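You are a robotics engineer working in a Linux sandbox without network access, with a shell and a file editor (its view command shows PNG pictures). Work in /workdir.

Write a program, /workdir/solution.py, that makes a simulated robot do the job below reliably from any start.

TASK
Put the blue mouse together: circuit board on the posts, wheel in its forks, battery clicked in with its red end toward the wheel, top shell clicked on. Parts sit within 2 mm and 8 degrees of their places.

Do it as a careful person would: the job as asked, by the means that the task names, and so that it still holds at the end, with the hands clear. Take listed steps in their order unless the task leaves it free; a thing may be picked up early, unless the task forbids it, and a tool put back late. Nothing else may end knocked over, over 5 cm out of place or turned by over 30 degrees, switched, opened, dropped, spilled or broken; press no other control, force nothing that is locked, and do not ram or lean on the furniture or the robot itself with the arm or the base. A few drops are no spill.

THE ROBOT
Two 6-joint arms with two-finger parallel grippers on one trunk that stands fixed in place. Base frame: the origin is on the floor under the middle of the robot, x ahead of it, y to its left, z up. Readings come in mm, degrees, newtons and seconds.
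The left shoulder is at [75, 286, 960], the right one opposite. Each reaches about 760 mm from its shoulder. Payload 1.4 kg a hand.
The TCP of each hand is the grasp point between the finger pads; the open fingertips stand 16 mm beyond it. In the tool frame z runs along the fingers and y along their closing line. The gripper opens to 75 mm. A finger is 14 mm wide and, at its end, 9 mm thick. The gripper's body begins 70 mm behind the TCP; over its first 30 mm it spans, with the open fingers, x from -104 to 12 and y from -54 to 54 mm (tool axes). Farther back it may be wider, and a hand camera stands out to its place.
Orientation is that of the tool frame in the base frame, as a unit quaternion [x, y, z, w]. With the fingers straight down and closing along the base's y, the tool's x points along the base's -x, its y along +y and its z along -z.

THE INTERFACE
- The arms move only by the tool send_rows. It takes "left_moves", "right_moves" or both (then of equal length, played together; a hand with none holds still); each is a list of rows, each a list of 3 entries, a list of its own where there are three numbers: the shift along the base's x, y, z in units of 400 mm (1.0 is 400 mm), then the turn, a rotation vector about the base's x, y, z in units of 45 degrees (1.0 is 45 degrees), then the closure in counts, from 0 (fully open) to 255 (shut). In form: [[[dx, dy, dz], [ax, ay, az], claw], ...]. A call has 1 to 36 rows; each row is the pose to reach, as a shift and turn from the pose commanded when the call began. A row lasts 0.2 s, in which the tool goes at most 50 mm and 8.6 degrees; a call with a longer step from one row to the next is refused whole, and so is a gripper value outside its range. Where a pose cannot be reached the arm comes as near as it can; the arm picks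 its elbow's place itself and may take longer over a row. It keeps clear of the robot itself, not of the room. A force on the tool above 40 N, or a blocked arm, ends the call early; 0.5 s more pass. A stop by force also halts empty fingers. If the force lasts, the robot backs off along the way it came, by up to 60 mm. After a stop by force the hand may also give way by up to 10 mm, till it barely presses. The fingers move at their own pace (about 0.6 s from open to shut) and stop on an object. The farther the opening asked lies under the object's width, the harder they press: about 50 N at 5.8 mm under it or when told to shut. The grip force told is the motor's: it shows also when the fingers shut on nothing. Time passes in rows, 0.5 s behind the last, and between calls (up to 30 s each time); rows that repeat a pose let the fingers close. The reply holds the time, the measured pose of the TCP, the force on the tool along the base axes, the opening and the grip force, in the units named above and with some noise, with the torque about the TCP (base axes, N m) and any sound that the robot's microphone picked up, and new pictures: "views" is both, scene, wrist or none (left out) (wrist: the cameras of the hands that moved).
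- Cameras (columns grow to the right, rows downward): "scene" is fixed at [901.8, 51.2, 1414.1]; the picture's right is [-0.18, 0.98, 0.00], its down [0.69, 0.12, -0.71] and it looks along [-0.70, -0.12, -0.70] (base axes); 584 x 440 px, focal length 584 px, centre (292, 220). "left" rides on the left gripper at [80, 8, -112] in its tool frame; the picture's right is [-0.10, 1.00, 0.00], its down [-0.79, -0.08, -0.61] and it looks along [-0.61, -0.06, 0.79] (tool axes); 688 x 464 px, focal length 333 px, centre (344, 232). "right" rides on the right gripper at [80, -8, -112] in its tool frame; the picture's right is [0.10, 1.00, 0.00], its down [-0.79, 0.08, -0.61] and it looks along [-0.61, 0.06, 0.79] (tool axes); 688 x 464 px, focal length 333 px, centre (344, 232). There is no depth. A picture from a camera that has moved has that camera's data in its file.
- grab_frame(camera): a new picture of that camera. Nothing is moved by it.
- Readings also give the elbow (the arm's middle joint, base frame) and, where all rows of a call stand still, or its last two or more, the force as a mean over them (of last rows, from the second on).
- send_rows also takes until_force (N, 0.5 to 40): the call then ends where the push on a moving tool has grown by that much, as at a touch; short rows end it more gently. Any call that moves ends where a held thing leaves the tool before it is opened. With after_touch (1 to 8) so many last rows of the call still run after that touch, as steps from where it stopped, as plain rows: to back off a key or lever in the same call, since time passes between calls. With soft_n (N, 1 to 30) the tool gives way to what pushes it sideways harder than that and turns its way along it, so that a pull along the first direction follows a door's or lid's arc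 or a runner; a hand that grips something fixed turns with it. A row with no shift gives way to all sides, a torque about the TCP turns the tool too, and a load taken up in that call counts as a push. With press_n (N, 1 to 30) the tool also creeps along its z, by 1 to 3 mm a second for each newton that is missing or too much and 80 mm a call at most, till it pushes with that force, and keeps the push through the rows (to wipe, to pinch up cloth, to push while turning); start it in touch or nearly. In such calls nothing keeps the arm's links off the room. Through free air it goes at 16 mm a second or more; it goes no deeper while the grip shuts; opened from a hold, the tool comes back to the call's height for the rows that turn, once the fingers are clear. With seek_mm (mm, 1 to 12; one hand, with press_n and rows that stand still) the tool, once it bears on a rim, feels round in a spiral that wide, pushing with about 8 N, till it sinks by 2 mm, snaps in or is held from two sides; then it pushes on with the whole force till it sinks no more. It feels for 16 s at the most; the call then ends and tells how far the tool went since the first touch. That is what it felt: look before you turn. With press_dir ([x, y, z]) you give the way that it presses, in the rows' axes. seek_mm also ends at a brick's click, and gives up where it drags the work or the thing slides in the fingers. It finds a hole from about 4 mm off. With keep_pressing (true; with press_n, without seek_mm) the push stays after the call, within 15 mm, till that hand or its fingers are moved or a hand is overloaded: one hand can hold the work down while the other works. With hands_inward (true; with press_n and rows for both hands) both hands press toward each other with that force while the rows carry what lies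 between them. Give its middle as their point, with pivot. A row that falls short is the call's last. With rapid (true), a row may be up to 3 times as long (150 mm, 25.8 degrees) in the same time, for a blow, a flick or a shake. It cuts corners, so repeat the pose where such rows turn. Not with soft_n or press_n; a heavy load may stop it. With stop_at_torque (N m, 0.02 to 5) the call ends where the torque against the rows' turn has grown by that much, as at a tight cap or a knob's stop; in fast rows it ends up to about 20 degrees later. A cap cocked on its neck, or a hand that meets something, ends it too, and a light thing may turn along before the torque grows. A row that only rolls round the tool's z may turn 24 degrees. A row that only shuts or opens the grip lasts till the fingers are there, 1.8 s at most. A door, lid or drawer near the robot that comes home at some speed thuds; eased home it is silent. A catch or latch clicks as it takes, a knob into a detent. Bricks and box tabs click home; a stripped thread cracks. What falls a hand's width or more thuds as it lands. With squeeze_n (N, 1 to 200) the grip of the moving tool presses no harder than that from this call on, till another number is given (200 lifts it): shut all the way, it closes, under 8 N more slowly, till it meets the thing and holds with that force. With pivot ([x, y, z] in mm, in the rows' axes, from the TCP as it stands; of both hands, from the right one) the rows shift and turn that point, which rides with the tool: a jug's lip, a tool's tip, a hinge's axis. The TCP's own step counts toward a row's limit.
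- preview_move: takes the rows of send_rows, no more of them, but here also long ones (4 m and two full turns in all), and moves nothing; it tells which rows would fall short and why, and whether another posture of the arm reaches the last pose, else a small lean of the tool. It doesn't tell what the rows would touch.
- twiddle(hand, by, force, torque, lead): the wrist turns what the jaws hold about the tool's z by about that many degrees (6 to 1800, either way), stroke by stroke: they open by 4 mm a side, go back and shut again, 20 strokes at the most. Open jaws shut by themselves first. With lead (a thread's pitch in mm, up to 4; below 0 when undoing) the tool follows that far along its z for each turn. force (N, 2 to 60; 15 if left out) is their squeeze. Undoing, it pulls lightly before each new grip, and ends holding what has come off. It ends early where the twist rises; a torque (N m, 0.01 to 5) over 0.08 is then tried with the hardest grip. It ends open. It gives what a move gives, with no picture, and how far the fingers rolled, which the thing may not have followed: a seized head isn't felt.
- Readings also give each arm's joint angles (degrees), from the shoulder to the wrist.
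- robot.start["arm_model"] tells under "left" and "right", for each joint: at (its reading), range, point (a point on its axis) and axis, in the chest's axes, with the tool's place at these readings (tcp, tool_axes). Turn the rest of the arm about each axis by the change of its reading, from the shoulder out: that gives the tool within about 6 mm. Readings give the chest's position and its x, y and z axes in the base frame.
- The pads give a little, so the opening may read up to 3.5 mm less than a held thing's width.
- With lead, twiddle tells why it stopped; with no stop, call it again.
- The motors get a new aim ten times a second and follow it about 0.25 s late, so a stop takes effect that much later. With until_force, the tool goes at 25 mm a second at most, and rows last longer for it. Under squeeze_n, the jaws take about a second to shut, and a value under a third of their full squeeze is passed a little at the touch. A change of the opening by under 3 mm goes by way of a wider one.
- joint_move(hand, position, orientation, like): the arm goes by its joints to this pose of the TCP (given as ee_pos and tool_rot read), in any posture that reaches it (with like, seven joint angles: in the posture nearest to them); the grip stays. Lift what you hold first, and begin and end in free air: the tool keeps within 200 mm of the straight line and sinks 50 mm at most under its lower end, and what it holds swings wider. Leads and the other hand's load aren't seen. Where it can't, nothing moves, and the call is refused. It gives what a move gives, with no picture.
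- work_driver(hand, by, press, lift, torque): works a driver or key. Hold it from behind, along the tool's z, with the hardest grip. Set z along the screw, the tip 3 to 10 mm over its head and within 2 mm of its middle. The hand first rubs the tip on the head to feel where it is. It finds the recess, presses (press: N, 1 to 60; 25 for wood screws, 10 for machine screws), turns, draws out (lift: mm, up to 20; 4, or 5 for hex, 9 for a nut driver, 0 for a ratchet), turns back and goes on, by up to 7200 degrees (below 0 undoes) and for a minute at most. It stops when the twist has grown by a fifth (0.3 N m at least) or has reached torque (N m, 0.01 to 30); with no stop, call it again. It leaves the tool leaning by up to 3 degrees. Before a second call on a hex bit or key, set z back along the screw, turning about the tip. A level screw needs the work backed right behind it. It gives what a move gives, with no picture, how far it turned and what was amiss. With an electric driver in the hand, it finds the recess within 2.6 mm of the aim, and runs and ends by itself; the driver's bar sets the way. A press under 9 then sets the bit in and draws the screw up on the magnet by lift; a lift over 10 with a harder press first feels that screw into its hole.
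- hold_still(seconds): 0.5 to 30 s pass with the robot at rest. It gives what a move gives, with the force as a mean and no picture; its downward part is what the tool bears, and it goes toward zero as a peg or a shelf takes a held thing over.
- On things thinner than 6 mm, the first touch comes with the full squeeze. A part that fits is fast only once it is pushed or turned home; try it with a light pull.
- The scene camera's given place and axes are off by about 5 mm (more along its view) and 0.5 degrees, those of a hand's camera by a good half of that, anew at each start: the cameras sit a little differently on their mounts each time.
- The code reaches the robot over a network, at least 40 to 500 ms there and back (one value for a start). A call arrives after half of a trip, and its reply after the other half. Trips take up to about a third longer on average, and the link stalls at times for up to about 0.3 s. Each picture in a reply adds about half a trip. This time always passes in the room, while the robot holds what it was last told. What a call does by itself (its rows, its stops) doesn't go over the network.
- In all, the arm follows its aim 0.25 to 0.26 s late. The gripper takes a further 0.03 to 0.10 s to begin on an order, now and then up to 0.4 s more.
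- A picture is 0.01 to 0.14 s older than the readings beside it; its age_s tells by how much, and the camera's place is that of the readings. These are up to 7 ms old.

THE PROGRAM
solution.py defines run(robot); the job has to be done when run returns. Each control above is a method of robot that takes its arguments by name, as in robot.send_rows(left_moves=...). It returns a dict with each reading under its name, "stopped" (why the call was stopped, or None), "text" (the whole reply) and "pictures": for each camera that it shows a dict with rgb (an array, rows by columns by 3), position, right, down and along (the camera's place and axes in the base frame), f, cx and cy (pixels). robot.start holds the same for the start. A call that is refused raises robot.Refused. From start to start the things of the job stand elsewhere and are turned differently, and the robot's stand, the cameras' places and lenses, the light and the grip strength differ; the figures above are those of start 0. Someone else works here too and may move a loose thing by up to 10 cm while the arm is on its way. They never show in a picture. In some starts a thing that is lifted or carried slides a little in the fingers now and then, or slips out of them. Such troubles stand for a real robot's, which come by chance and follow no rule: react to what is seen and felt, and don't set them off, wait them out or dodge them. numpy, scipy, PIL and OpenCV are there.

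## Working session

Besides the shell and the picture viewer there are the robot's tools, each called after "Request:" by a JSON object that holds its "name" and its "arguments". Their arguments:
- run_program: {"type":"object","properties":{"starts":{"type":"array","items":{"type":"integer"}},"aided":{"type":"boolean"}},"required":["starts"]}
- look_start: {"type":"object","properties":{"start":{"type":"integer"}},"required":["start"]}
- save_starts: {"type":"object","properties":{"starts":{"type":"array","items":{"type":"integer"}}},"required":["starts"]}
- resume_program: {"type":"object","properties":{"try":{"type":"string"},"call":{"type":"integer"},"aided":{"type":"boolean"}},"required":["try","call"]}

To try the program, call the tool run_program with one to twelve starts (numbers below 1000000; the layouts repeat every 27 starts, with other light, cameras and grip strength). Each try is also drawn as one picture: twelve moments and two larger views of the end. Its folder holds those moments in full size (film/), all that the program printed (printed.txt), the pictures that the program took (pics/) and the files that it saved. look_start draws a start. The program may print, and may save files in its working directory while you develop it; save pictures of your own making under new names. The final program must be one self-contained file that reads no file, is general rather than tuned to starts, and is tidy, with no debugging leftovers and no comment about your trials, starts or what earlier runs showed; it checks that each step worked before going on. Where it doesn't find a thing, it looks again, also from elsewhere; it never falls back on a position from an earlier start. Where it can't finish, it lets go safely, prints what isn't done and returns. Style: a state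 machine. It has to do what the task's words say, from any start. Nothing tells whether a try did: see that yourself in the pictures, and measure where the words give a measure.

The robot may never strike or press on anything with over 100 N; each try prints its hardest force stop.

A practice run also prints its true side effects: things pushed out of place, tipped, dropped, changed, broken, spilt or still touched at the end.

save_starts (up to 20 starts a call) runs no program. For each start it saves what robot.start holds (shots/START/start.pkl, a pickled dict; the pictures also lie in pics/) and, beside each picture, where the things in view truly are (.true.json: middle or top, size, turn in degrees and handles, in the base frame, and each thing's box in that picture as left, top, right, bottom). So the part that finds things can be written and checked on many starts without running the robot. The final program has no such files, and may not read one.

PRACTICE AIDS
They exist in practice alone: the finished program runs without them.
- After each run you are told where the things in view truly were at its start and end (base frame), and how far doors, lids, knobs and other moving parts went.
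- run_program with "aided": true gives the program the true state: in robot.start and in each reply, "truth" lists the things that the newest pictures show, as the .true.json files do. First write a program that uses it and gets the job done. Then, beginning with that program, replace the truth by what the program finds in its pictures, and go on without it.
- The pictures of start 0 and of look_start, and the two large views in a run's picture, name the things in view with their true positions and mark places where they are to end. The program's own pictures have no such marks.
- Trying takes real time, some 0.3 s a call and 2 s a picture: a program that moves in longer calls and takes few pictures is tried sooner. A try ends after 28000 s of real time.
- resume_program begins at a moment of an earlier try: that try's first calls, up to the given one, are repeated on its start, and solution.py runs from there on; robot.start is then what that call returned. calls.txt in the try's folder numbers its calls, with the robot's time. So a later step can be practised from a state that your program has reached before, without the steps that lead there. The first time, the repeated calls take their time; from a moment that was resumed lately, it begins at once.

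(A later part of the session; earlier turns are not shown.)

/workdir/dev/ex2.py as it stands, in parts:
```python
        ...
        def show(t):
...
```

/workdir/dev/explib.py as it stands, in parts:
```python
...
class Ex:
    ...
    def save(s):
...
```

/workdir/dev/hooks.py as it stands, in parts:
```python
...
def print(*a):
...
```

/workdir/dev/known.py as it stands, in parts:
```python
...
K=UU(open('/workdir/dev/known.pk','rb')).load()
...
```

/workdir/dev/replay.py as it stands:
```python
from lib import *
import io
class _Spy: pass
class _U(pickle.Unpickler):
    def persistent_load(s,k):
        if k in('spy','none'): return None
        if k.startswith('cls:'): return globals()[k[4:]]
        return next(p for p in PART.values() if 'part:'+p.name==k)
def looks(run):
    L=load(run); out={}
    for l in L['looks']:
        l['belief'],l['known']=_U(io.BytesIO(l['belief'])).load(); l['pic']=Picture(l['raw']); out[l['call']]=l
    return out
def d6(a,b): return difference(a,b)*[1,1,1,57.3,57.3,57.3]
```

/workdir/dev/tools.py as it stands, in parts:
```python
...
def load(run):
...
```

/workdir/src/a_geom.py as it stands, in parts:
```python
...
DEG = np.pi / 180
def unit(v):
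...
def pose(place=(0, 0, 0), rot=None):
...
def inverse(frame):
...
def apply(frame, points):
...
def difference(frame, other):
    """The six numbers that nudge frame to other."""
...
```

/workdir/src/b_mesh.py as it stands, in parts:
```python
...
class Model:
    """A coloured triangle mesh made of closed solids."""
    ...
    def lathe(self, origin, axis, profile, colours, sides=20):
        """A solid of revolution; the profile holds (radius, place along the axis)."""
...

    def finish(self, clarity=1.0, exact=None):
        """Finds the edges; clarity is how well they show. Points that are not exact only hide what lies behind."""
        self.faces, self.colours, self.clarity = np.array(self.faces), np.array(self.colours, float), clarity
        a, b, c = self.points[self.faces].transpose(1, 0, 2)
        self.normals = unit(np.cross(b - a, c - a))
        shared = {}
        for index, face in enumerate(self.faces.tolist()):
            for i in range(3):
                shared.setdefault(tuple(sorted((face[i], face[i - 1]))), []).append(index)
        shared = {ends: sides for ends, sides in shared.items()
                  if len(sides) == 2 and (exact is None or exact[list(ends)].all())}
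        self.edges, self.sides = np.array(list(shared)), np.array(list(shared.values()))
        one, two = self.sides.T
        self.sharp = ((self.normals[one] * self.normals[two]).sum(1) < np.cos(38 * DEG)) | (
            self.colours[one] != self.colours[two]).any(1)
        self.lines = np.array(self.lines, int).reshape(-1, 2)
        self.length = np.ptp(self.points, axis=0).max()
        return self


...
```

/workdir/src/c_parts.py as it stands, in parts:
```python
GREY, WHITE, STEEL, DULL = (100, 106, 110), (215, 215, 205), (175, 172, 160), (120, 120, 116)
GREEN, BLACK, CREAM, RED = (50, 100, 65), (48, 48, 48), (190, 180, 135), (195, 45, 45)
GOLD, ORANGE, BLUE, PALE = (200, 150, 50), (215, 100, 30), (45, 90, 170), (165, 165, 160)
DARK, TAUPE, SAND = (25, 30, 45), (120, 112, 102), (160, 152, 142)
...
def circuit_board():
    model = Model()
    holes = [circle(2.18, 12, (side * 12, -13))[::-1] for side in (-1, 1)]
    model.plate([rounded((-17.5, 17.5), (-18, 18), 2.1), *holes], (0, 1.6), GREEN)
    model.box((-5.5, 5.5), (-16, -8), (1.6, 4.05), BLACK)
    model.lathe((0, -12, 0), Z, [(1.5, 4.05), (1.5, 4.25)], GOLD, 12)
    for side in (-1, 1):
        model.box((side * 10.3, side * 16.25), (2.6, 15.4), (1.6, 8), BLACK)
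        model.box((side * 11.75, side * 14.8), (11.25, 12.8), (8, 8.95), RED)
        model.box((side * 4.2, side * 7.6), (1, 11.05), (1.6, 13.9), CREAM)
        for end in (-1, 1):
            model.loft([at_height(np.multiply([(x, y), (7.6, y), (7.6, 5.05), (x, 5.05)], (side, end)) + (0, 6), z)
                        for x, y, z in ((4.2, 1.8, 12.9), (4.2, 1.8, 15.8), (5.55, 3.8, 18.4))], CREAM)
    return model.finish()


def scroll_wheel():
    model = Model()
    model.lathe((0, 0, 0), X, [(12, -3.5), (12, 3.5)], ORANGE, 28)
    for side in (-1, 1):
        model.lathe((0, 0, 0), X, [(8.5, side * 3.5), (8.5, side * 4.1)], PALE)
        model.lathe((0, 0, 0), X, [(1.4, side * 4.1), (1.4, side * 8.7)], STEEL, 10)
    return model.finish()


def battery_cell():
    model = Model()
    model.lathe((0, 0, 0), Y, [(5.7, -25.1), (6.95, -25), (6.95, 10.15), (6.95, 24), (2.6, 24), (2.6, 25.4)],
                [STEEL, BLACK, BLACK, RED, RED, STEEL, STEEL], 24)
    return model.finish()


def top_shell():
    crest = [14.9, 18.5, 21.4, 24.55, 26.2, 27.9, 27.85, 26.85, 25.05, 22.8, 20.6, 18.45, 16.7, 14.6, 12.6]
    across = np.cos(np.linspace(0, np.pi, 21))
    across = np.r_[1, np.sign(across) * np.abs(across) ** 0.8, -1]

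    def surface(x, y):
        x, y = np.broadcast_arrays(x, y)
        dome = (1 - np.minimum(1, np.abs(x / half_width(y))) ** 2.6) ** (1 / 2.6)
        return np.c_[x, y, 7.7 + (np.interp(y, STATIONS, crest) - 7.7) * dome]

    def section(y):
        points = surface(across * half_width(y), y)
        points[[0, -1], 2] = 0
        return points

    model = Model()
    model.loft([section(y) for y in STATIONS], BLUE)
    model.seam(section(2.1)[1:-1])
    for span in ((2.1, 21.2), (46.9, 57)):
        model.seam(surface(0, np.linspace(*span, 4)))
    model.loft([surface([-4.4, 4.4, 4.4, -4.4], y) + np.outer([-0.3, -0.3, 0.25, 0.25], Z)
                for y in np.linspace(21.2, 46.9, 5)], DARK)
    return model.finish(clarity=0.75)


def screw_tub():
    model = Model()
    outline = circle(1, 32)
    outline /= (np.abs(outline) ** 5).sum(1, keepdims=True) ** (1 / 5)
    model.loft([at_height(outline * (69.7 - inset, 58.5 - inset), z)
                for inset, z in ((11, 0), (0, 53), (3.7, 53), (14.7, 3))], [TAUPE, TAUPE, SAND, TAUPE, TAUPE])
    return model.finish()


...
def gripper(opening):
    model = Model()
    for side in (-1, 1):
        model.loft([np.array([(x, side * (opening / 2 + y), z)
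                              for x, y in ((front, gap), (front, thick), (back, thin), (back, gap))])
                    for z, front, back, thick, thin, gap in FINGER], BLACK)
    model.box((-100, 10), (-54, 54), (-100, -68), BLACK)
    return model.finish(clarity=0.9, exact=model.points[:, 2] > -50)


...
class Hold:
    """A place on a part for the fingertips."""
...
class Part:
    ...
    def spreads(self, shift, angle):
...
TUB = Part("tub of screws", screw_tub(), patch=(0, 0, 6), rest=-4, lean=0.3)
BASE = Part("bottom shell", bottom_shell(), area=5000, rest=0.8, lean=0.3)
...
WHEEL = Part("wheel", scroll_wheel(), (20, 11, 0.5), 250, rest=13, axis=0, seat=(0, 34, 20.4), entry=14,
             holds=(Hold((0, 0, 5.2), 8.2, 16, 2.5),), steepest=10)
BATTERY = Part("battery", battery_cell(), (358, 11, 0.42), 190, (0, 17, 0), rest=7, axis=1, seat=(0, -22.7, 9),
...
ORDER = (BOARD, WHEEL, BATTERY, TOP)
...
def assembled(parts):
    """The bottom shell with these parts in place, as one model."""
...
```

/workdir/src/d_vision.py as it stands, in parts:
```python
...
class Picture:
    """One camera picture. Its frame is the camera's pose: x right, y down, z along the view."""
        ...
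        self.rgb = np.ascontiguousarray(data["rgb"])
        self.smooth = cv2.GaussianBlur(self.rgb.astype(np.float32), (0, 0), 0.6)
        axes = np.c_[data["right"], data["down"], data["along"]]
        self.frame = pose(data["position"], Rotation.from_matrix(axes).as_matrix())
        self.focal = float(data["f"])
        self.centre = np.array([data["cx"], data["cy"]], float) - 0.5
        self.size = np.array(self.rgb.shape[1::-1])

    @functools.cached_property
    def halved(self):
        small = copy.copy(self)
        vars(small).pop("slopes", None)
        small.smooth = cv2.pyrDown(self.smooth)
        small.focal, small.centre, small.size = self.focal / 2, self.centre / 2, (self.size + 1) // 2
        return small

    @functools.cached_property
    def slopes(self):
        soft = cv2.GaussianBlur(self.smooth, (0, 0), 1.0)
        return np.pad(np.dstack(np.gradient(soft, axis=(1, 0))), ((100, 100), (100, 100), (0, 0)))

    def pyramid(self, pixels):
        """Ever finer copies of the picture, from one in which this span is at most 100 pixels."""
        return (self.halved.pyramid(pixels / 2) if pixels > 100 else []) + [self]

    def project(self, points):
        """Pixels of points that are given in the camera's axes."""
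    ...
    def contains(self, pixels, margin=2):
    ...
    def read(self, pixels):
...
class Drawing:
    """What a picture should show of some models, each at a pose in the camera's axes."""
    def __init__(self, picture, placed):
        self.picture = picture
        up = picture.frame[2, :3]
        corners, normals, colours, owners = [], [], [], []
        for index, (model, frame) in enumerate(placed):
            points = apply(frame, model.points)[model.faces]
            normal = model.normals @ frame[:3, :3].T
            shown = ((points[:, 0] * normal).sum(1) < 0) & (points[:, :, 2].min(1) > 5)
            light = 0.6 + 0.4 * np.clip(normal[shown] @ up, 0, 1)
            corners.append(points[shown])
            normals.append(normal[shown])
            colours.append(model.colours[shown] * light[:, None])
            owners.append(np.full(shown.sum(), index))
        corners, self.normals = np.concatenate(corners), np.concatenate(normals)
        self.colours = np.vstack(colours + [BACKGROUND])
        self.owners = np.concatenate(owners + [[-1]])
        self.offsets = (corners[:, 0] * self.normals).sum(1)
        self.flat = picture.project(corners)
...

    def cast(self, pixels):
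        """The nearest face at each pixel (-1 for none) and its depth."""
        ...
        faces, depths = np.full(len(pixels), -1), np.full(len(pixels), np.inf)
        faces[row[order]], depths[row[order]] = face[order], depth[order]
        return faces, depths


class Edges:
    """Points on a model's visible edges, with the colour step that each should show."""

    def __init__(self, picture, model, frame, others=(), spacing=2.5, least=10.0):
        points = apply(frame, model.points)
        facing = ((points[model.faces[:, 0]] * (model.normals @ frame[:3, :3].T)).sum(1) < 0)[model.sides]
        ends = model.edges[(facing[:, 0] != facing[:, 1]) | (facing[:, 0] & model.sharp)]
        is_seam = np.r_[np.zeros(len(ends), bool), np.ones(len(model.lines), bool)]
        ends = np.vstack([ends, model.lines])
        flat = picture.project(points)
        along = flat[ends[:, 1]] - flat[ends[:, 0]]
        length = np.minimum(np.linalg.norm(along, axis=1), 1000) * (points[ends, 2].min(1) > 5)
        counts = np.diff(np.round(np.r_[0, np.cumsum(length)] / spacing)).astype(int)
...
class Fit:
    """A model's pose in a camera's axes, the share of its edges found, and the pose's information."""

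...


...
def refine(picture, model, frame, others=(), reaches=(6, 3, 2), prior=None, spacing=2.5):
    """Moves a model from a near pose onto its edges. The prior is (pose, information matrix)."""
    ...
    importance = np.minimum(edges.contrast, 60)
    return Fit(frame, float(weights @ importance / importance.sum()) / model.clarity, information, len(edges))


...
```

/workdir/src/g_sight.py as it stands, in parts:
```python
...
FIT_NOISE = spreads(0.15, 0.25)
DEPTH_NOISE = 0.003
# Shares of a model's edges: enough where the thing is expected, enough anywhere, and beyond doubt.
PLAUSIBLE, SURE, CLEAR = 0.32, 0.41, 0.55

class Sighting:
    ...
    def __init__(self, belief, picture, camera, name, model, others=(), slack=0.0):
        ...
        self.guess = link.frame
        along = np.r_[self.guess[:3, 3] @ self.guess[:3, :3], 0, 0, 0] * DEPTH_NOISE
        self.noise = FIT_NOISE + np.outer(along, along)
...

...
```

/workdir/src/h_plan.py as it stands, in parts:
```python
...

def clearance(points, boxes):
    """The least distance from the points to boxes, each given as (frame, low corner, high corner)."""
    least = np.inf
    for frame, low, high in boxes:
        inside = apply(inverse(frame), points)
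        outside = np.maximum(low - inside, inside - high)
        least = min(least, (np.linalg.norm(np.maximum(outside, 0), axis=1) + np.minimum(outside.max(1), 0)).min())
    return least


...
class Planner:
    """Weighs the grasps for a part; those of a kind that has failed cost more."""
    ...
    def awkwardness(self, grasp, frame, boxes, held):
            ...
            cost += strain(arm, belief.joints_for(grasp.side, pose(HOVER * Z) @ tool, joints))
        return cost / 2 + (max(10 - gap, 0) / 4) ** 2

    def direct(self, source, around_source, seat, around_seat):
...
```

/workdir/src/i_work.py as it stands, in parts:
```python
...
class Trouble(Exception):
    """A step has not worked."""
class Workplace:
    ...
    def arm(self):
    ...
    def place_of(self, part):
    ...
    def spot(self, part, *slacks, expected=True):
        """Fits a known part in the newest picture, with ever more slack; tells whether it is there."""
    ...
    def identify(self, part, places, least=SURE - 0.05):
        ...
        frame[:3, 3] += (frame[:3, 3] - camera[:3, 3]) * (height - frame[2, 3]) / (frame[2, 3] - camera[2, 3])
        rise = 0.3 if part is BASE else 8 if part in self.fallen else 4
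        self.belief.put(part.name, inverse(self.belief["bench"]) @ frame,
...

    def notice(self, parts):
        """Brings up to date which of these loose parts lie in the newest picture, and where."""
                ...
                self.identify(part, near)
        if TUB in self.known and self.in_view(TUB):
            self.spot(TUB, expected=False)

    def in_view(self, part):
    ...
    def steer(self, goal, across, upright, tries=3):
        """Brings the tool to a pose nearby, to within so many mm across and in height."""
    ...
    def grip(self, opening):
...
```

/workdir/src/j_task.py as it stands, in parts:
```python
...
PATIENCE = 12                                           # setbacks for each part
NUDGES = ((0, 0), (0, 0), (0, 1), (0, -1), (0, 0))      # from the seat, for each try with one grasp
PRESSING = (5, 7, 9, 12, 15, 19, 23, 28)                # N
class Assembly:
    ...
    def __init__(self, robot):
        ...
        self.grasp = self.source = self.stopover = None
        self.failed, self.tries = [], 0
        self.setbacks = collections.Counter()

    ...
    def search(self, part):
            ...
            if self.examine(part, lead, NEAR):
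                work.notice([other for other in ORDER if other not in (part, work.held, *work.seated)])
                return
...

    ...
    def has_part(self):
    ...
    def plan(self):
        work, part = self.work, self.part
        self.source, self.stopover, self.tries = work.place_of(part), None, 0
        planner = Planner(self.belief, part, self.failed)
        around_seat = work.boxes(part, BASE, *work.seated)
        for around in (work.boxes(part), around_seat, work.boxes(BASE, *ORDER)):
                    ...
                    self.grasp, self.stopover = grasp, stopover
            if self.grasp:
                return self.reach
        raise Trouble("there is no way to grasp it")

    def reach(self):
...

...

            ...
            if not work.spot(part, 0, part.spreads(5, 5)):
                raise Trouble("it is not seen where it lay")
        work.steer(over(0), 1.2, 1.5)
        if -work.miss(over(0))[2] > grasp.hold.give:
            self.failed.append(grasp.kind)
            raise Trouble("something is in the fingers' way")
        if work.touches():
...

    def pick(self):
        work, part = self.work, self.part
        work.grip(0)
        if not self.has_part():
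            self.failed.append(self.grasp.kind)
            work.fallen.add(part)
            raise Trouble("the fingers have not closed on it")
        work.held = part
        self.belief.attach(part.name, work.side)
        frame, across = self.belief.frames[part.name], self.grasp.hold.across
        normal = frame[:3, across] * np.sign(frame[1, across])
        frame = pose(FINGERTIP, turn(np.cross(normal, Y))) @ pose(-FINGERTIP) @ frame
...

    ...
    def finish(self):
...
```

```bash
cd /workdir/dev && cat > feat.py <<'EOF'
from lib import *
import collections,sys
S=pickle.load(open('set.pk','rb')); N={p.name:p for p in (TUB,BASE,*ORDER)}
R=pickle.load(open('fits.pk','rb'))
def balanced(picture):
    colours = picture.smooth.reshape(-1, 3); brightness = colours.sum(1)
    white = np.median(colours[(brightness >= np.percentile(brightness, 60)) & (colours.max(1) < 250) | (brightness <= np.percentile(brightness, 1))], axis=0) + 1
    return picture.smooth * (white.mean() / white)
def chroma(c):
    c=c/(c.mean(-1,keepdims=True)+12); return c-c.mean(-1,keepdims=True)
out=[]; last=None
for i,n,kind,fr,score,count in R:
    s=S[i]; p=N[n]
    if i!=last: pic=Picture(s['raw']); bal=np.float32(balanced(pic)); last=i
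    seated=tuple(N[k] for k in s['seated']); model=assembled(seated) if p is BASE else p.model
    oth=[(gripper(s['opening']),s['hand'])]+[(N[k].model,s['frames'][k]) for k in s['frames'] if k!=n and not (p is BASE and k in s['seated'])]
    flat=pic.project(apply(fr,model.points)); lo,hi=flat.min(0),flat.max(0); m=0.12*(hi-lo).max()
    g=np.stack(np.meshgrid(*np.linspace(lo-m,hi+m,48).T),-1).reshape(-1,2); g=g[pic.contains(g)]
    if len(g)<30: continue
    d=Drawing(pic,[(model,fr),*oth]); f=d.cast(g)[0]; own=d.owners[f]==0
    if own.sum()<10: continue
    seen=bal[np.round(g[:,1]).astype(int),np.round(g[:,0]).astype(int)]; want=d.colours[f]
    a,b=chroma(seen),chroma(want)
    cos=(a*b).sum()/np.sqrt((a*a).sum()*(b*b).sum()+1e-9)
    coso=(a*b)[own].sum()/np.sqrt((a*a)[own].sum()*(b*b)[own].sum()+1e-9)
    la,lb=np.log(seen.mean(1)+12),np.log(want.mean(1)+12)
    A=np.c_[a,0.35*(la-la[own].mean())][own]; B=np.c_[b,0.35*(lb-lb[own].mean())][own]
    both=(A*B).sum()/np.sqrt((A*A).sum()*(B*B).sum()+1e-9)
    out.append((i,n,kind,score,cos,coso,both,count))
pickle.dump(out,open('feat.pk','wb'))
for n in list(N)[1:]:
    for kind in ('true','shift','turn','away'):
        v=np.array([r[3:7] for r in out if r[1]==n and r[2]==kind])
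        q=[3,10,50] if kind=='true' else [50,90,97]
        print('%-14s%-6s%4d'%(n,kind,len(v)),*np.percentile(v,q,axis=0).T)
import PIL.Image as I, PIL.ImageDraw as D
im=I.new('RGB',(1650,1000),'white'); d=D.Draw(im)
for c,n in enumerate(list(N)[1:]):
    for r_,k in enumerate((4,5,6)):
        ox,oy=c*330+10,r_*330+320; d.rectangle([ox,oy-300,ox+300,oy],outline='black'); d.text((ox+3,oy-298),n+' '+('cos','cos own','both')[r_],fill='black')
        for t in (0.2,0.3,0.4): d.line([ox+300*t,oy,ox+300*t,oy-300],fill='#ddd')
        for r in out:
            if r[1]==n: x,y=ox+300*r[3],oy-300*max(r[k],0); d.ellipse([x-2,y-2,x+2,y+2],fill=dict(true='green',shift='orange',turn='red',away='blue')[r[2]])
im.save('../view/a.png')
EOF
python3 feat.py
```

```text
bottom shell  true   100 [0.42 0.48 0.65] [0.55 0.7  0.87] [0.7  0.75 0.88] [0.28 0.37 0.71]
bottom shell  shift   20 [0.2  0.36 0.42] [0.77 0.97 0.98] [0.62 0.84 0.9 ] [0.22 0.58 0.64]
bottom shell  turn   100 [0.11 0.43 0.52] [0.67 0.9  0.97] [0.3  0.78 0.86] [0.19 0.4  0.58]
bottom shell  away    96 [0.09 0.2  0.24] [0.66 0.88 0.94] [0.05 0.73 0.83] [0.03 0.3  0.55]
circuit board true    97 [0.22 0.24 0.47] [0.68 0.72 0.81] [0.62 0.74 0.82] [0.5  0.56 0.74]
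circuit board shift   58 [0.15 0.23 0.26] [0.32 0.69 0.82] [0.27 0.48 0.49] [0.16 0.35 0.37]
circuit board turn    96 [0.15 0.3  0.34] [0.45 0.71 0.79] [0.43 0.55 0.58] [0.34 0.46 0.52]
circuit board away    95 [0.08 0.21 0.35] [0.09 0.56 0.66] [0.03 0.21 0.4 ] [0.03 0.14 0.26]
wheel         true    92 [0.38 0.4  0.54] [0.89 0.91 0.95] [0.93 0.95 0.97] [0.92 0.94 0.96]
wheel         shift   38 [0.18 0.46 0.72] [0.06 0.7  0.74] [0.07 0.77 0.82] [0.03 0.76 0.81]
wheel         turn    92 [0.11 0.21 0.33] [0.53 0.7  0.76] [0.65 0.81 0.93] [0.62 0.79 0.89]
wheel         away    80 [0.08 0.23 0.62] [-0.    0.5   0.56] [-0.12  0.66  0.81] [-0.05  0.35  0.62]
battery       true    56 [0.39 0.45 0.62] [0.76 0.86 0.93] [0.91 0.91 0.95] [0.77 0.81 0.92]
battery       shift   16 [0.22 0.31 0.34] [0.41 0.78 0.84] [-0.36  0.8   0.86] [0.21 0.62 0.74]
battery       turn    56 [0.11 0.26 0.39] [0.35 0.81 0.85] [0.05 0.83 0.86] [0.11 0.77 0.8 ]
battery       away    42 [0.11 0.3  0.41] [0.15 0.8  0.85] [-0.14  0.27  0.54] [-0.07  0.12  0.31]
top shell     true    49 [0.38 0.45 0.71] [0.93 0.93 0.96] [0.95 0.96 0.98] [0.94 0.95 0.97]
top shell     shift    5 [0.18 0.33 0.33] [0.78 0.85 0.87] [0.81 0.89 0.89] [0.77 0.88 0.88]
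top shell     turn    49 [0.13 0.41 0.54] [0.8  0.94 0.96] [0.89 0.97 0.98] [0.87 0.96 0.98]
top shell     away    46 [0.08 0.24 0.33] [0.36 0.76 0.84] [0.6  0.94 0.98] [0.55 0.91 0.97]
```

View /workdir/view/a.png

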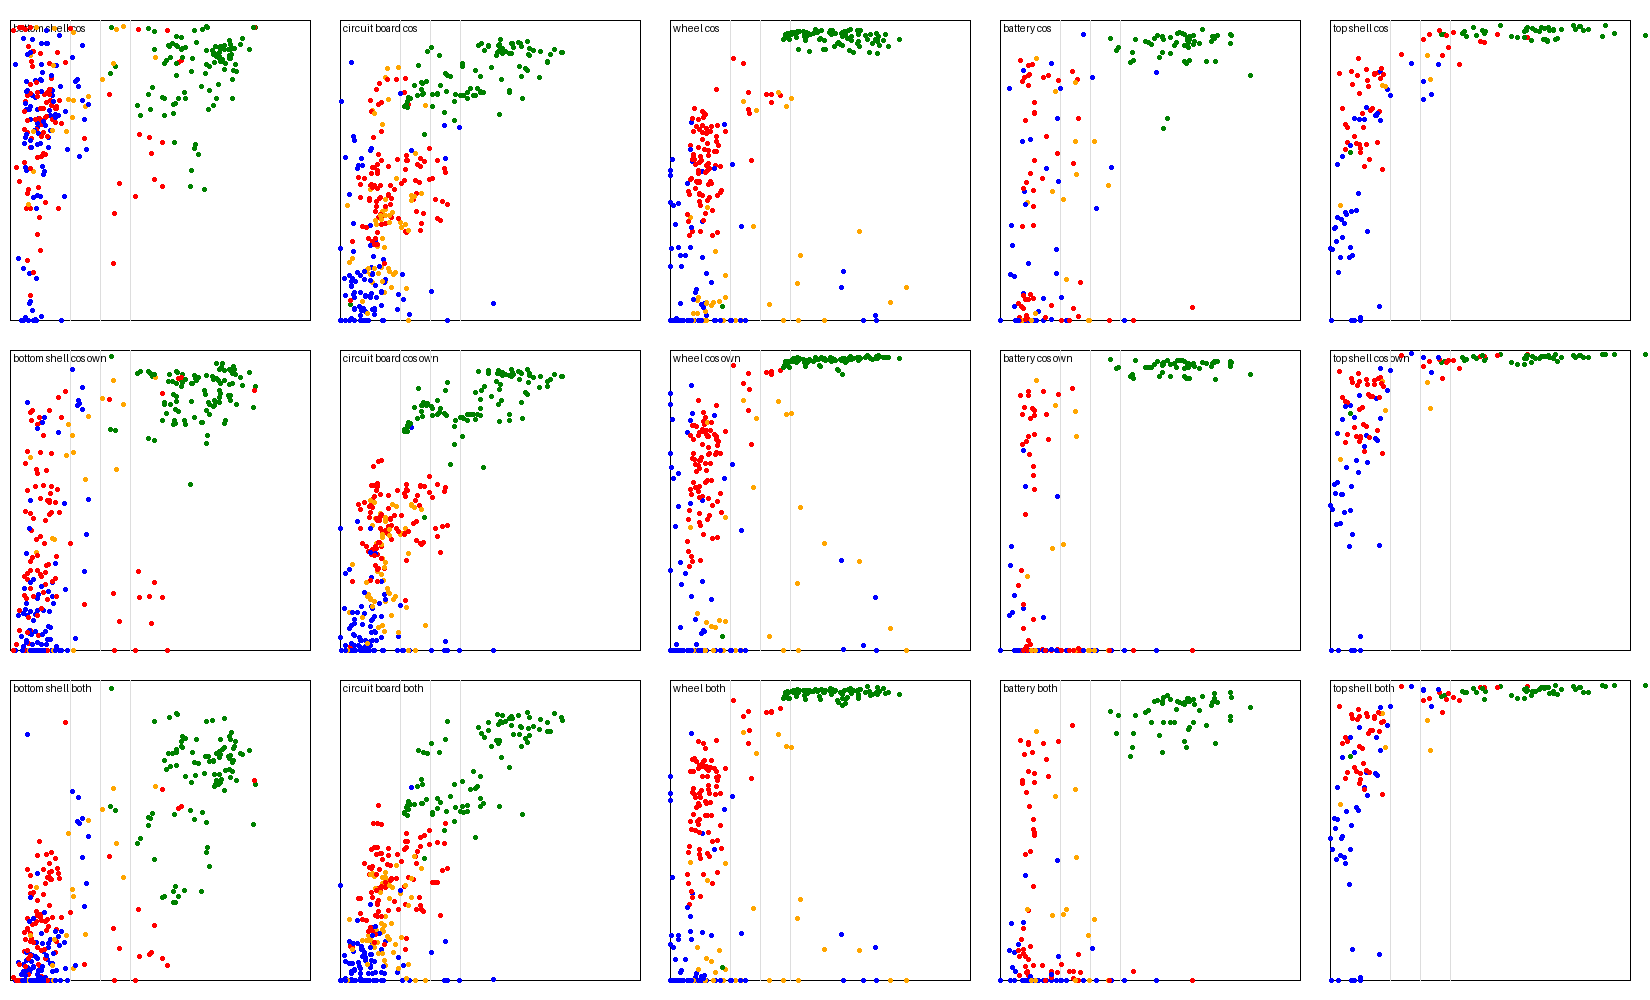

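```bash
cd /workdir/dev && cat > t13.py <<'EOF'
from known import *
import collections
def wheel(r=12,w=3.5,hub=8.5,axle=True,cone=False):
    m=Model(); m.lathe((0,0,0),X,[(r,-w),(r,w)],ORANGE,28); n=None
    for side in (-1,1): m.lathe((0,0,0),X,[(hub,side*(w+0.02*cone)),(hub-1.5*cone,side*4.1)],PALE)
    n=len(m.points)
    for side in (-1,1): m.lathe((0,0,0),X,[(1.4,side*4.1),(1.4,side*8.7)],STEEL,10)
    return m.finish(exact=None if axle else np.arange(len(m.points))<n)
def cell(r=6.95,a=-25,b=24,red=10.15):
    m=Model(); m.lathe((0,0,0),Y,[(5.7,a-0.1),(r,a),(r,red),(r,b),(2.6,b),(2.6,b+1.4)],[STEEL,BLACK,BLACK,RED,RED,STEEL,STEEL],24); return m.finish()
def test(name,model,tag):
    row=[]
    for seated in (False,True):
        by=collections.defaultdict(list); sc=[]; E=[]
        for x in K[name,seated]:
            f=refine(x['pic'],model,x['true'],x['others'],(4,3,2,2),(x['true'],np.linalg.inv(spreads(10,3))))
            e=(np.linalg.norm(f.frame[:3,3])/np.linalg.norm(x['true'][:3,3])-1)*100; by[x['run']].append(e); sc.append(f.score); E.append(e)
        m=[np.median(v) for v in by.values()]
        row.append('err %.1f +-%.1f (cams +-%.1f) score %.2f/%.2f'%(np.mean(m),1.48*np.median(np.abs(E-np.median(E))),np.std(m),np.percentile(sc,10),np.median(sc)))
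    print('%-34s'%tag,' | '.join(row))
for k in (dict(),dict(axle=False),dict(axle=False,cone=True),dict(axle=False,cone=True,r=11.85),dict(axle=False,cone=True,r=11.85,w=3.4),dict(axle=False,cone=True,r=11.85,w=3.4,hub=8.7),dict(axle=False,cone=True,r=11.85,w=3.3,hub=8.7)): test('wheel',wheel(**k),str(list(k.values())))
for k in (dict(),dict(r=6.8),dict(r=6.7),dict(r=6.8,b=23.8),dict(r=6.8,a=-24.7),dict(r=6.8,red=10.4),dict(r=6.8,red=9.9)): test('battery',cell(**k),str(k))
EOF
python3 t13.py
```

```text
[]                                 err 1.2 +-1.4 (cams +-0.6) score 0.38/0.45 | err 1.4 +-1.0 (cams +-0.7) score 0.42/0.53
[False]                            err 1.3 +-1.3 (cams +-0.7) score 0.41/0.47 | err 1.5 +-0.8 (cams +-0.8) score 0.42/0.54
[False, True]                      err 1.2 +-1.2 (cams +-0.7) score 0.46/0.51 | err 1.5 +-0.8 (cams +-0.9) score 0.45/0.57
[False, True, 11.85]               err 0.3 +-1.2 (cams +-0.7) score 0.46/0.51 | err 0.8 +-0.7 (cams +-0.9) score 0.46/0.57
[False, True, 11.85, 3.4]          err -0.1 +-1.2 (cams +-0.7) score 0.45/0.49 | err 0.1 +-0.8 (cams +-0.7) score 0.46/0.56
[False, True, 11.85, 3.4, 8.7]     err -0.0 +-1.1 (cams +-0.6) score 0.46/0.50 | err 0.1 +-0.8 (cams +-0.7) score 0.46/0.57
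[False, True, 11.85, 3.3, 8.7]     err -0.5 +-1.1 (cams +-0.6) score 0.44/0.51 | err -0.5 +-0.9 (cams +-0.7) score 0.46/0.55
{}                                 err 1.1 +-0.9 (cams +-0.7) score 0.53/0.63 | err 2.7 +-0.6 (cams +-1.2) score 0.49/0.52
{'r': 6.8}                         err 0.2 +-1.0 (cams +-0.8) score 0.54/0.65 | err 1.4 +-0.9 (cams +-0.9) score 0.49/0.53
{'r': 6.7}                         err -0.3 +-1.3 (cams +-0.9) score 0.54/0.64 | err 0.6 +-1.1 (cams +-0.8) score 0.47/0.52
{'r': 6.8, 'b': 23.8}              err 0.0 +-0.9 (cams +-0.7) score 0.53/0.65 | err 1.3 +-1.3 (cams +-1.0) score 0.48/0.51
{'r': 6.8, 'a': -24.7}             err -0.1 +-0.9 (cams +-0.8) score 0.53/0.65 | err 1.1 +-0.7 (cams +-1.0) score 0.49/0.52
{'r': 6.8, 'red': 10.4}            err 0.2 +-1.0 (cams +-0.7) score 0.54/0.64 | err 1.4 +-1.1 (cams +-1.0) score 0.47/0.52
{'r': 6.8, 'red': 9.9}             err 0.2 +-1.1 (cams +-0.8) score 0.53/0.65 | err 1.1 +-0.8 (cams +-1.0) score 0.49/0.53
```

```bash
cd /workdir && cat > dev/ed.py <<'EOF'
def sub(f,a,b,n=1):
    f='/workdir/src/'+[x for x in __import__('os').listdir('/workdir/src') if x.startswith(f)][0]
    s=open(f).read(); assert s.count(a)>=1,(f,a); assert n==0 or s.count(a)==1,('several',f,a); open(f,'w').write(s.replace(a,b))
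EOF
cd dev && python3 - <<'EOF'
from ed import sub
sub('b','''    def finish(self, clarity=1.0, exact=None):
        """Finds the edges; clarity is how well they show. Points that are not exact only hide what lies behind."""
        self.faces, self.colours, self.clarity = np.array(self.faces), np.array(self.colours, float), clarity''','''    def finish(self, clarity=1.0, likeness=None, size_doubt=0.003, exact=None):
        """Finds the edges. Clarity and likeness tell how well the real thing's edges and colours match the model's,
        size_doubt how far its apparent size may be off. Points that are not exact only hide what lies behind."""
        self.clarity, self.likeness, self.size_doubt = clarity, likeness, size_doubt
        self.faces, self.colours = np.array(self.faces), np.array(self.colours, float)''')
sub('c','''(5.55, 3.8, 18.4))], CREAM)
    return model.finish()''','''(5.55, 3.8, 18.4))], CREAM)
    return model.finish(clarity=0.65, likeness=0.72, size_doubt=0.004)''')
sub('c','''    model.lathe((0, 0, 0), X, [(12, -3.5), (12, 3.5)], ORANGE, 28)
    for side in (-1, 1):
        model.lathe((0, 0, 0), X, [(8.5, side * 3.5), (8.5, side * 4.1)], PALE)
        model.lathe((0, 0, 0), X, [(1.4, side * 4.1), (1.4, side * 8.7)], STEEL, 10)
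    return model.finish()''','''    model.lathe((0, 0, 0), X, [(11.85, -3.4), (11.85, 3.4)], ORANGE, 28)
    for side in (-1, 1):
        model.lathe((0, 0, 0), X, [(8.7, side * 3.42), (7.2, side * 4.1)], PALE)
        model.lathe((0, 0, 0), X, [(1.4, side * 4.1), (1.4, side * 8.7)], STEEL, 10)
    return model.finish(clarity=0.85, likeness=0.96, size_doubt=0.015, exact=np.abs(model.points[:, 0]) < 8)''')
sub('c','''[(5.7, -25.1), (6.95, -25), (6.95, 10.15), (6.95, 24), (2.6, 24), (2.6, 25.4)],
                [STEEL, BLACK, BLACK, RED, RED, STEEL, STEEL], 24)
    return model.finish()''','''[(5.7, -25), (6.77, -24.9), (6.77, 10.1), (6.77, 24), (2.6, 24), (2.6, 25.4)],
                [STEEL, BLACK, BLACK, RED, RED, STEEL, STEEL], 24)
    return model.finish(clarity=0.9, likeness=0.9, size_doubt=0.012)''')
sub('c','return model.finish(clarity=0.75)','return model.finish(clarity=0.75, likeness=0.95, size_doubt=0.008)')
sub('c','''[TAUPE, TAUPE, SAND, TAUPE, TAUPE])
    return model.finish()''','''[TAUPE, TAUPE, SAND, TAUPE, TAUPE])
    return model.finish(clarity=0.85, size_doubt=0.01)''')
sub('c','holds=(Hold((0, 0, 5.2), 8.2, 16, 2.5),)','holds=(Hold((0, 0, 6), 8.2, 16, 2.5),)')
sub('d','''    @functools.cached_property
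    def slopes(self):''','''    @functools.cached_property
    def balanced(self):
        """The picture without its colour cast."""
        colours = self.smooth[::2, ::2].reshape(-1, 3)
        brightness = colours.sum(1)
        white = np.median(colours[(brightness >= np.percentile(brightness, 60)) & (colours.max(1) < 250)
                                  | (brightness <= np.percentile(brightness, 1))], axis=0) + 1
        return self.smooth * (white.mean() / white)

    @functools.cached_property
    def slopes(self):''')
sub('d','''        small = copy.copy(self)
        vars(small).pop("slopes", None)
        small.smooth = cv2.pyrDown(self.smooth)
''','''        small = copy.copy(self)
        vars(small).pop("slopes", None)
        small.smooth, small.balanced = cv2.pyrDown(self.smooth), cv2.pyrDown(self.balanced)
''')
sub('d','''        faces[row[order]], depths[row[order]] = face[order], depth[order]
        return faces, depths
''','''        faces[row[order]], depths[row[order]] = face[order], depth[order]
        return faces, depths

    def likeness(self):
        """How well the tints of the first model agree with the picture's, up to 1."""
        own = self.owners[:-1] == 0
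        spans = np.linspace(self.low[own].min(0), self.high[own].max(0), 30)
        pixels = np.stack(np.meshgrid(*spans.T), -1).reshape(-1, 2)
        faces = self.cast(pixels)[0]
        shown = (self.owners[faces] == 0) & self.picture.contains(pixels)
        columns, rows = np.round(pixels[shown]).astype(int).T
        colours = np.array([self.picture.balanced[rows, columns], self.colours[faces[shown]]])
        brightness = colours.mean(2, keepdims=True)
        seen, wanted = unit(((colours - brightness) / (brightness + 12)).reshape(2, colours[0].size))
        return seen @ wanted
''')
sub('d','''        self.picture = picture

    def __len__''','''        self.picture, self.drawing = picture, drawing

    def __len__''')
sub('d','''    return Fit(frame, float(weights @ importance / importance.sum()) / model.clarity, information, len(edges))''',
'''    score = weights @ importance / importance.sum() / model.clarity
    if model.likeness:
        score *= np.clip(1 - 4 * (model.likeness - edges.drawing.likeness()), 0.1, 1)
    return Fit(frame, float(score), information, len(edges))''')
sub('d',"the share of its edges found, and","a score for how well it matches, and")
sub('g','''DEPTH_NOISE = 0.003
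# Shares of a model's edges: enough''','''# Scores of a fit: enough''')
sub('g','0, 0, 0] * DEPTH_NOISE','0, 0, 0] * model.size_doubt')
sub('g','PLAUSIBLE, SURE, CLEAR = 0.32, 0.41, 0.55','PLAUSIBLE, SURE, CLEAR = 0.31, 0.39, 0.6')
sub('g','''    colours = picture.smooth.reshape(-1, 3)
    brightness = colours.sum(1)
    white = np.median(colours[(brightness >= np.percentile(brightness, 60)) & (colours.max(1) < 250)
                              | (brightness <= np.percentile(brightness, 1))], axis=0) + 1
    hue, saturation, value = cv2.split(cv2.cvtColor(picture.smooth * (white.mean() / white), cv2.COLOR_RGB2HSV))''','''    hue, saturation, value = cv2.split(cv2.cvtColor(picture.balanced, cv2.COLOR_RGB2HSV))''')
sub('c','return model.finish(clarity=0.9, exact=model.points[:, 2] > -50)','return model.finish(clarity=0.82, exact=model.points[:, 2] > -50)')
sub('i','rise = 0.3 if part is BASE else 8 if part in self.fallen else 4','rise = 0.3 if part is BASE else 8 if part in self.fallen else 1 + 0.15 * lean')
sub('i','''        if TUB in self.known and self.in_view(TUB):
            self.spot(TUB, expected=False)
''','''
    def take_bearings(self):
        """Uses the large things in the newest picture to tell where the camera is."""
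        for part in (BASE, TUB):
            if part in self.known and self.in_view(part):
                self.spot(part, expected=False)
''')
sub('j','''                work.notice([other''','''                work.take_bearings()
                work.notice([other''')
# line of sight
sub('h','''def clearance(points, boxes):
    """The least distance from the points to boxes, each given as (frame, low corner, high corner)."""
    least = np.inf
    for frame, low, high in boxes:
        inside = apply(inverse(frame), points)
        outside = np.maximum(low - inside, inside - high)
        least = min(least, (np.linalg.norm(np.maximum(outside, 0), axis=1) + np.minimum(outside.max(1), 0)).min())
    return least
''','''def distances(points, boxes):
    """From each point to the nearest of the boxes, which are given as (frame, low corner, high corner)."""
    least = np.inf
    for frame, low, high in boxes:
        inside = apply(inverse(frame), points)
        outside = np.maximum(low - inside, inside - high)
        least = np.minimum(least, np.linalg.norm(np.maximum(outside, 0), axis=-1) + np.minimum(outside.max(-1), 0))
    return least


def clearance(points, boxes):
    return distances(points, boxes).min()
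''')
sub('h','''        return cost / 2 + (max(10 - gap, 0) / 4) ** 2
''','''        eye = (tool @ arm.mount)[:3, 3] + 10 * Z
        sightlines = np.linspace(apply(frame, (grasp.part.corners + grasp.part.centre) / 2), eye, 16)[2:]
        hidden = (distances(sightlines, boxes) < 0).any(0).mean()
        return cost / 2 + (max(10 - gap, 0) / 4) ** 2 + 8 * hidden
''')
sub('j','''        self.failed, self.tries = [], 0
''','''        self.failed, self.missed, self.tries = [], [], 0        # kinds of grasp that failed at the seat, or the source
''')
sub('j','''        self.source, self.stopover, self.tries = work.place_of(part), None, 0
        planner = Planner(self.belief, part, self.failed)
''','''        if self.source is None or np.linalg.norm((work.place_of(part) - self.source)[:3, 3]) > 15:
            self.missed = []
        self.source, self.stopover, self.tries = work.place_of(part), None, 0
        planner = Planner(self.belief, part, self.failed + self.missed)
''')
sub('j','''            if self.grasp:
                return self.reach
''','''            if self.grasp:
                self.missed.append(self.grasp.kind)
                return self.reach
''')
sub('j','''            self.failed.append(grasp.kind)
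            raise Trouble("something''','''            raise Trouble("something''')
sub('j','''        work.grip(0)
        if not self.has_part():
            self.failed.append(self.grasp.kind)
            work.fallen.add(part)
''','''        work.grip(0)
        for _ in range(2):
            if work.arm.opening > self.grasp.hold.width + 2.5:      # the fingers have caught what the part rests on
                work.grip(self.grasp.opening)
                work.steer(pose(2.2 * Z) @ work.tool, 1.2, 0.8, 4)
                work.grip(0)
        if not self.has_part():
            work.fallen.add(part)
''')
sub('j','''                raise Trouble("it is not seen where it lay")
''','''                raise Trouble("it is not seen where it lay")
            if gap == high:
                work.take_bearings()
''')
sub('j','NUDGES = ((0, 0), (0, 0), (0, 1), (0, -1), (0, 0))      # from the seat, for each try with one grasp','NUDGES = ((0, 0), (0, -0.8), (0, 0.8), (0, 0), (0.7, 0), (-0.7, 0))     # from the seat, for each try with one grasp')
EOF
cat t7.py; OMP_NUM_THREADS=1 OPENBLAS_NUM_THREADS=1 timeout 570 python3 bench3.py
```

```text
from lib import *
import time,sys
for i in range(int(sys.argv[1]),27,2):
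    s=shot(i); T=truth(i); arms={h:Arm(Fake(s),h) for h in ('left','right')}
    B=Belief(arms,np.eye(4),[])
    out='%2d'%i; t0=time.time()
    for n in ('board',):
        p=PART[n]
        boxes=[BEAM,(T['tub']@pose([-7,0,0]),TUB.low,TUB.high)]+[(T[m],PART[m].low,PART[m].high) for m in ('wheel','battery','top')[('board','wheel','battery','top').index(n):]]
        P=Planner(B,p,[]); seat=T['base']@pose(p.seat)
        c,g=P.direct(T[n],boxes,seat,boxes)
        say=lambda g,c: ' %-5s a%d f%2d p%3d l%2d c%4.1f'%(g.side,g.hold.across,g.facing,g.pitch,g.lean,c) if g else ' NONE'
        out+=' | %-7s'%n+say(g,c)
        if c>6:
            c,g,f=P.detour(P.shortlist(T[n],boxes,False),P.shortlist(seat,boxes,True),apply(T['base'],[(-75,-30,0),(-120,-20,0),(-70,-40,0)]),boxes+[(T['base'],BASE.low,BASE.high)])
            out+=' detour'+say(g,c)+(' %s %.0f'%(apply(inverse(T['base']),f[:3,3]).round(),heading(f)/DEG) if g else '')
    print(out,'%.0fs'%(time.time()-t0))
bottom shell  true   102 [0.33 0.46 0.55 0.65 0.71 0.75 0.82]
bottom shell  shift   23 [0.06 0.07 0.14 0.22 0.34 0.48 0.9 ]
bottom shell  turn   100 [0.02 0.04 0.08 0.11 0.15 0.51 0.81]
bottom shell  away    98 [0.02 0.04 0.07 0.09 0.14 0.23 0.83]
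circuit board true    97 [0.   0.33 0.47 0.71 0.88 1.06 1.14]
circuit board shift   62 [0.   0.01 0.01 0.02 0.03 0.05 0.1 ]
circuit board turn    97 [0.   0.01 0.02 0.03 0.07 0.15 0.27]
circuit board away    96 [0.   0.   0.   0.01 0.01 0.05 0.35]
wheel         true    92 [0.49 0.51 0.55 0.66 0.76 0.82 0.84]
wheel         shift   27 [0.   0.   0.   0.   0.02 0.13 0.43]
wheel         turn    92 [0.   0.01 0.01 0.01 0.02 0.25 0.43]
wheel         away    79 [0.   0.   0.   0.   0.01 0.03 0.1 ]
battery       true    56 [0.45 0.48 0.63 0.71 0.75 0.83 0.91]
battery       shift   12 [0.01 0.01 0.01 0.01 0.03 0.04 0.04]
battery       turn    56 [0.   0.   0.01 0.02 0.07 0.18 0.24]
battery       away    42 [0.   0.   0.   0.01 0.02 0.04 0.06]
top shell     true    49 [0.02 0.4  0.61 0.71 0.75 0.91 1.05]
top shell     shift    4 [0.   0.01 0.06 0.11 0.17 0.24 0.26]
top shell     turn    49 [0.01 0.01 0.03 0.08 0.31 0.53 0.66]
top shell     away    46 [0.   0.   0.   0.   0.01 0.31 0.34]
```

```bash
cd /workdir/dev && python3 - <<'EOF'
from lib import *
S=pickle.load(open('set.pk','rb')); R=pickle.load(open('fits.pk','rb'))
T={(r[0],r[1]):r for r in R if r[2]=='true'}
for r in R:
    t=T[r[0],r[1]]; s=S[r[0]]
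    if r[2]!='true' and r[4]>0.33 or r[2]=='true' and r[4]<0.33:
        e=difference(t[3],r[3]); print(s['run'][4:],s['call'],s['state'],r[1][:7],r[2],'%.2f n%d vs %.2f n%d'%(r[4],r[5],t[4],t[5]),'d%.0f a%.0f'%(np.linalg.norm(e[:3]),np.linalg.norm(e[3:])/DEG),len(s['seated']))
EOF
(OMP_NUM_THREADS=1 python3 t7.py 0 & OMP_NUM_THREADS=1 python3 t7.py 1; wait) | sort -n | cut -c1-110
```

```text
start3 54 pick wheel turn 0.38 n53 vs 0.79 n57 d8 a28 1
start3 56 carry wheel turn 0.40 n54 vs 0.77 n55 d8 a27 1
start3 87 find top she turn 0.66 n205 vs 1.05 n234 d2 a174 2
start3 128 inspect wheel shift 0.43 n137 vs 0.80 n131 d7 a1 3
start3 154 align bottom  turn 0.43 n348 vs 0.48 n365 d0 a180 3
start27 63 align bottom  turn 0.57 n717 vs 0.71 n710 d0 a180 0
start27 180 reach top she turn 0.33 n541 vs 0.74 n402 d1 a180 3
start27 191 align top she turn 0.39 n517 vs 0.74 n375 d1 a180 3
start27 191 align bottom  shift 0.90 n37 vs 0.82 n120 d24 a3 3
start27 191 align bottom  turn 0.81 n122 vs 0.82 n120 d0 a180 3
start27 195 align bottom  shift 0.36 n133 vs 0.81 n134 d8 a10 3
start27 195 align bottom  away 0.59 n44 vs 0.81 n134 d63 a5 3
start28 23 reach circuit true 0.00 n411 vs 0.00 n411 d0 a0 0
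start28 23 reach circuit away 0.35 n359 vs 0.00 n411 d52 a19 0
start28 118 carry bottom  turn 0.51 n846 vs 0.73 n974 d4 a180 1
start28 147 inspect bottom  shift 0.39 n943 vs 0.72 n922 d12 a14 1
start28 149 find top she turn 0.43 n339 vs 0.91 n273 d11 a180 2
start28 168 carry bottom  turn 0.42 n901 vs 0.75 n603 d0 a180 2
start28 176 align bottom  shift 0.34 n717 vs 0.73 n630 d6 a6 2
start28 213 reach top she turn 0.36 n403 vs 0.81 n292 d1 a180 3
start28 225 align bottom  shift 0.35 n98 vs 0.67 n370 d17 a11 3
start28 228 align bottom  shift 0.42 n89 vs 0.66 n364 d16 a9 3
start28 228 align bottom  turn 0.52 n379 vs 0.66 n364 d0 a180 3
start29 7 find top she turn 0.39 n214 vs 0.73 n200 d1 a175 0
start29 14 find top she turn 0.55 n206 vs 0.72 n199 d5 a19 0
start29 44 find top she away 0.34 n160 vs 0.72 n216 d25 a6 0
start29 74 find top she turn 0.50 n220 vs 0.71 n196 d5 a22 0
start29 77 reach circuit true 0.33 n237 vs 0.33 n237 d0 a0 0
start31 112 inspect bottom  turn 0.33 n775 vs 0.47 n722 d0 a180 0
start31 114 inspect bottom  turn 0.51 n837 vs 0.65 n836 d0 a180 0
start31 218 align bottom  turn 0.48 n765 vs 0.65 n976 d0 a180 1
start31 287 inspect bottom  turn 0.35 n1269 vs 0.56 n1175 d0 a180 3
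start31 287 inspect circuit true 0.32 n263 vs 0.32 n263 d0 a0 3
start31 292 reach top she true 0.02 n323 vs 0.02 n323 d0 a0 3
start31 307 align top she turn 0.41 n447 vs 0.65 n413 d1 a180 3
start31 307 align bottom  away 0.83 n32 vs 0.54 n23 d51 a5 3
start37 22 carry bottom  shift 0.48 n562 vs 0.71 n535 d6 a8 0
start37 28 align bottom  turn 0.56 n733 vs 0.70 n706 d0 a180 0
start37 72 pick wheel turn 0.42 n47 vs 0.77 n52 d8 a30 1
start37 74 carry wheel turn 0.43 n51 vs 0.77 n50 d8 a32 1
start37 74 carry bottom  turn 0.46 n907 vs 0.70 n991 d0 a180 1
start37 96 find top she turn 0.56 n235 vs 0.95 n238 d3 a175 2
start37 119 align bottom  turn 0.47 n840 vs 0.71 n703 d0 a180 2
start53 134 inspect bottom  turn 0.43 n815 vs 0.52 n934 d1 a180 1
start53 152 carry bottom  turn 0.35 n894 vs 0.60 n608 d0 a180 2
start53 158 align bottom  turn 0.36 n802 vs 0.58 n638 d0 a180 2
start53 181 inspect circuit true 0.04 n255 vs 0.04 n255 d0 a0 3
 0 | board   right a1 f 1 p -5 l 8 c 4.2 3s
 1 | board   NONE detour left  a0 f-1 p  5 l 4 c 1.7 [-120.  -20.    0.] -40 8s
 2 | board   left  a1 f 1 p-35 l 4 c11.1 detour left  a1 f-1 p  5 l 0 c 0.9 [-120.  -20.    0.] -120 6s
 3 | board   left  a0 f-1 p  0 l 0 c 0.0 0s
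 4 | board   left  a1 f 1 p  0 l 0 c 1.2 0s
 5 | board   left  a0 f 1 p  0 l 0 c 0.5 0s
 6 | board   left  a0 f 1 p  5 l 0 c 0.8 0s
 7 | board   left  a0 f 1 p  0 l 0 c 0.5 0s
 8 | board   left  a0 f-1 p  0 l 0 c 0.1 0s
 9 | board   left  a0 f-1 p-15 l 0 c 0.8 0s
10 | board   left  a0 f-1 p  0 l 0 c 0.0 0s
11 | board   left  a0 f 1 p  0 l 0 c 0.5 0s
12 | board   right a0 f-1 p-15 l 0 c 0.7 0s
13 | board   right a0 f-1 p-15 l 0 c 0.7 0s
14 | board   right a1 f 1 p-20 l 0 c 3.3 1s
15 | board   left  a0 f-1 p  0 l 0 c 0.0 0s
16 | board   left  a0 f 1 p  0 l 0 c 0.5 0s
17 | board   left  a0 f-1 p  0 l 0 c 0.0 0s
18 | board   left  a0 f-1 p -5 l 0 c 0.1 0s
19 | board   left  a0 f-1 p  0 l 0 c 0.0 0s
20 | board   left  a0 f-1 p  0 l 0 c 0.0 0s
21 | board   left  a0 f-1 p  0 l 0 c 0.0 0s
22 | board   left  a1 f 1 p -5 l 0 c 1.3 0s
23 | board   right a1 f-1 p  0 l 0 c 2.0 1s
24 | board   left  a0 f-1 p  0 l 0 c 0.0 0s
25 | board   left  a0 f-1 p  0 l 0 c 0.0 0s
26 | board   right a1 f-1 p 10 l 0 c 1.3 0s
```

```bash
cd /workdir/dev && python3 show.py 020_start53 board 177 179 181 && cp ../view/a.png ../view/b.png && python3 show.py 020_start31 board 287 && python3 -c "
import cv2,numpy as np
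a=cv2.imread('../view/a.png'); b=cv2.imread('../view/b.png'); b[400:,840:]=a[:400,:840]; cv2.imwrite('../view/b.png',b)"
```

```text
(no output)
```

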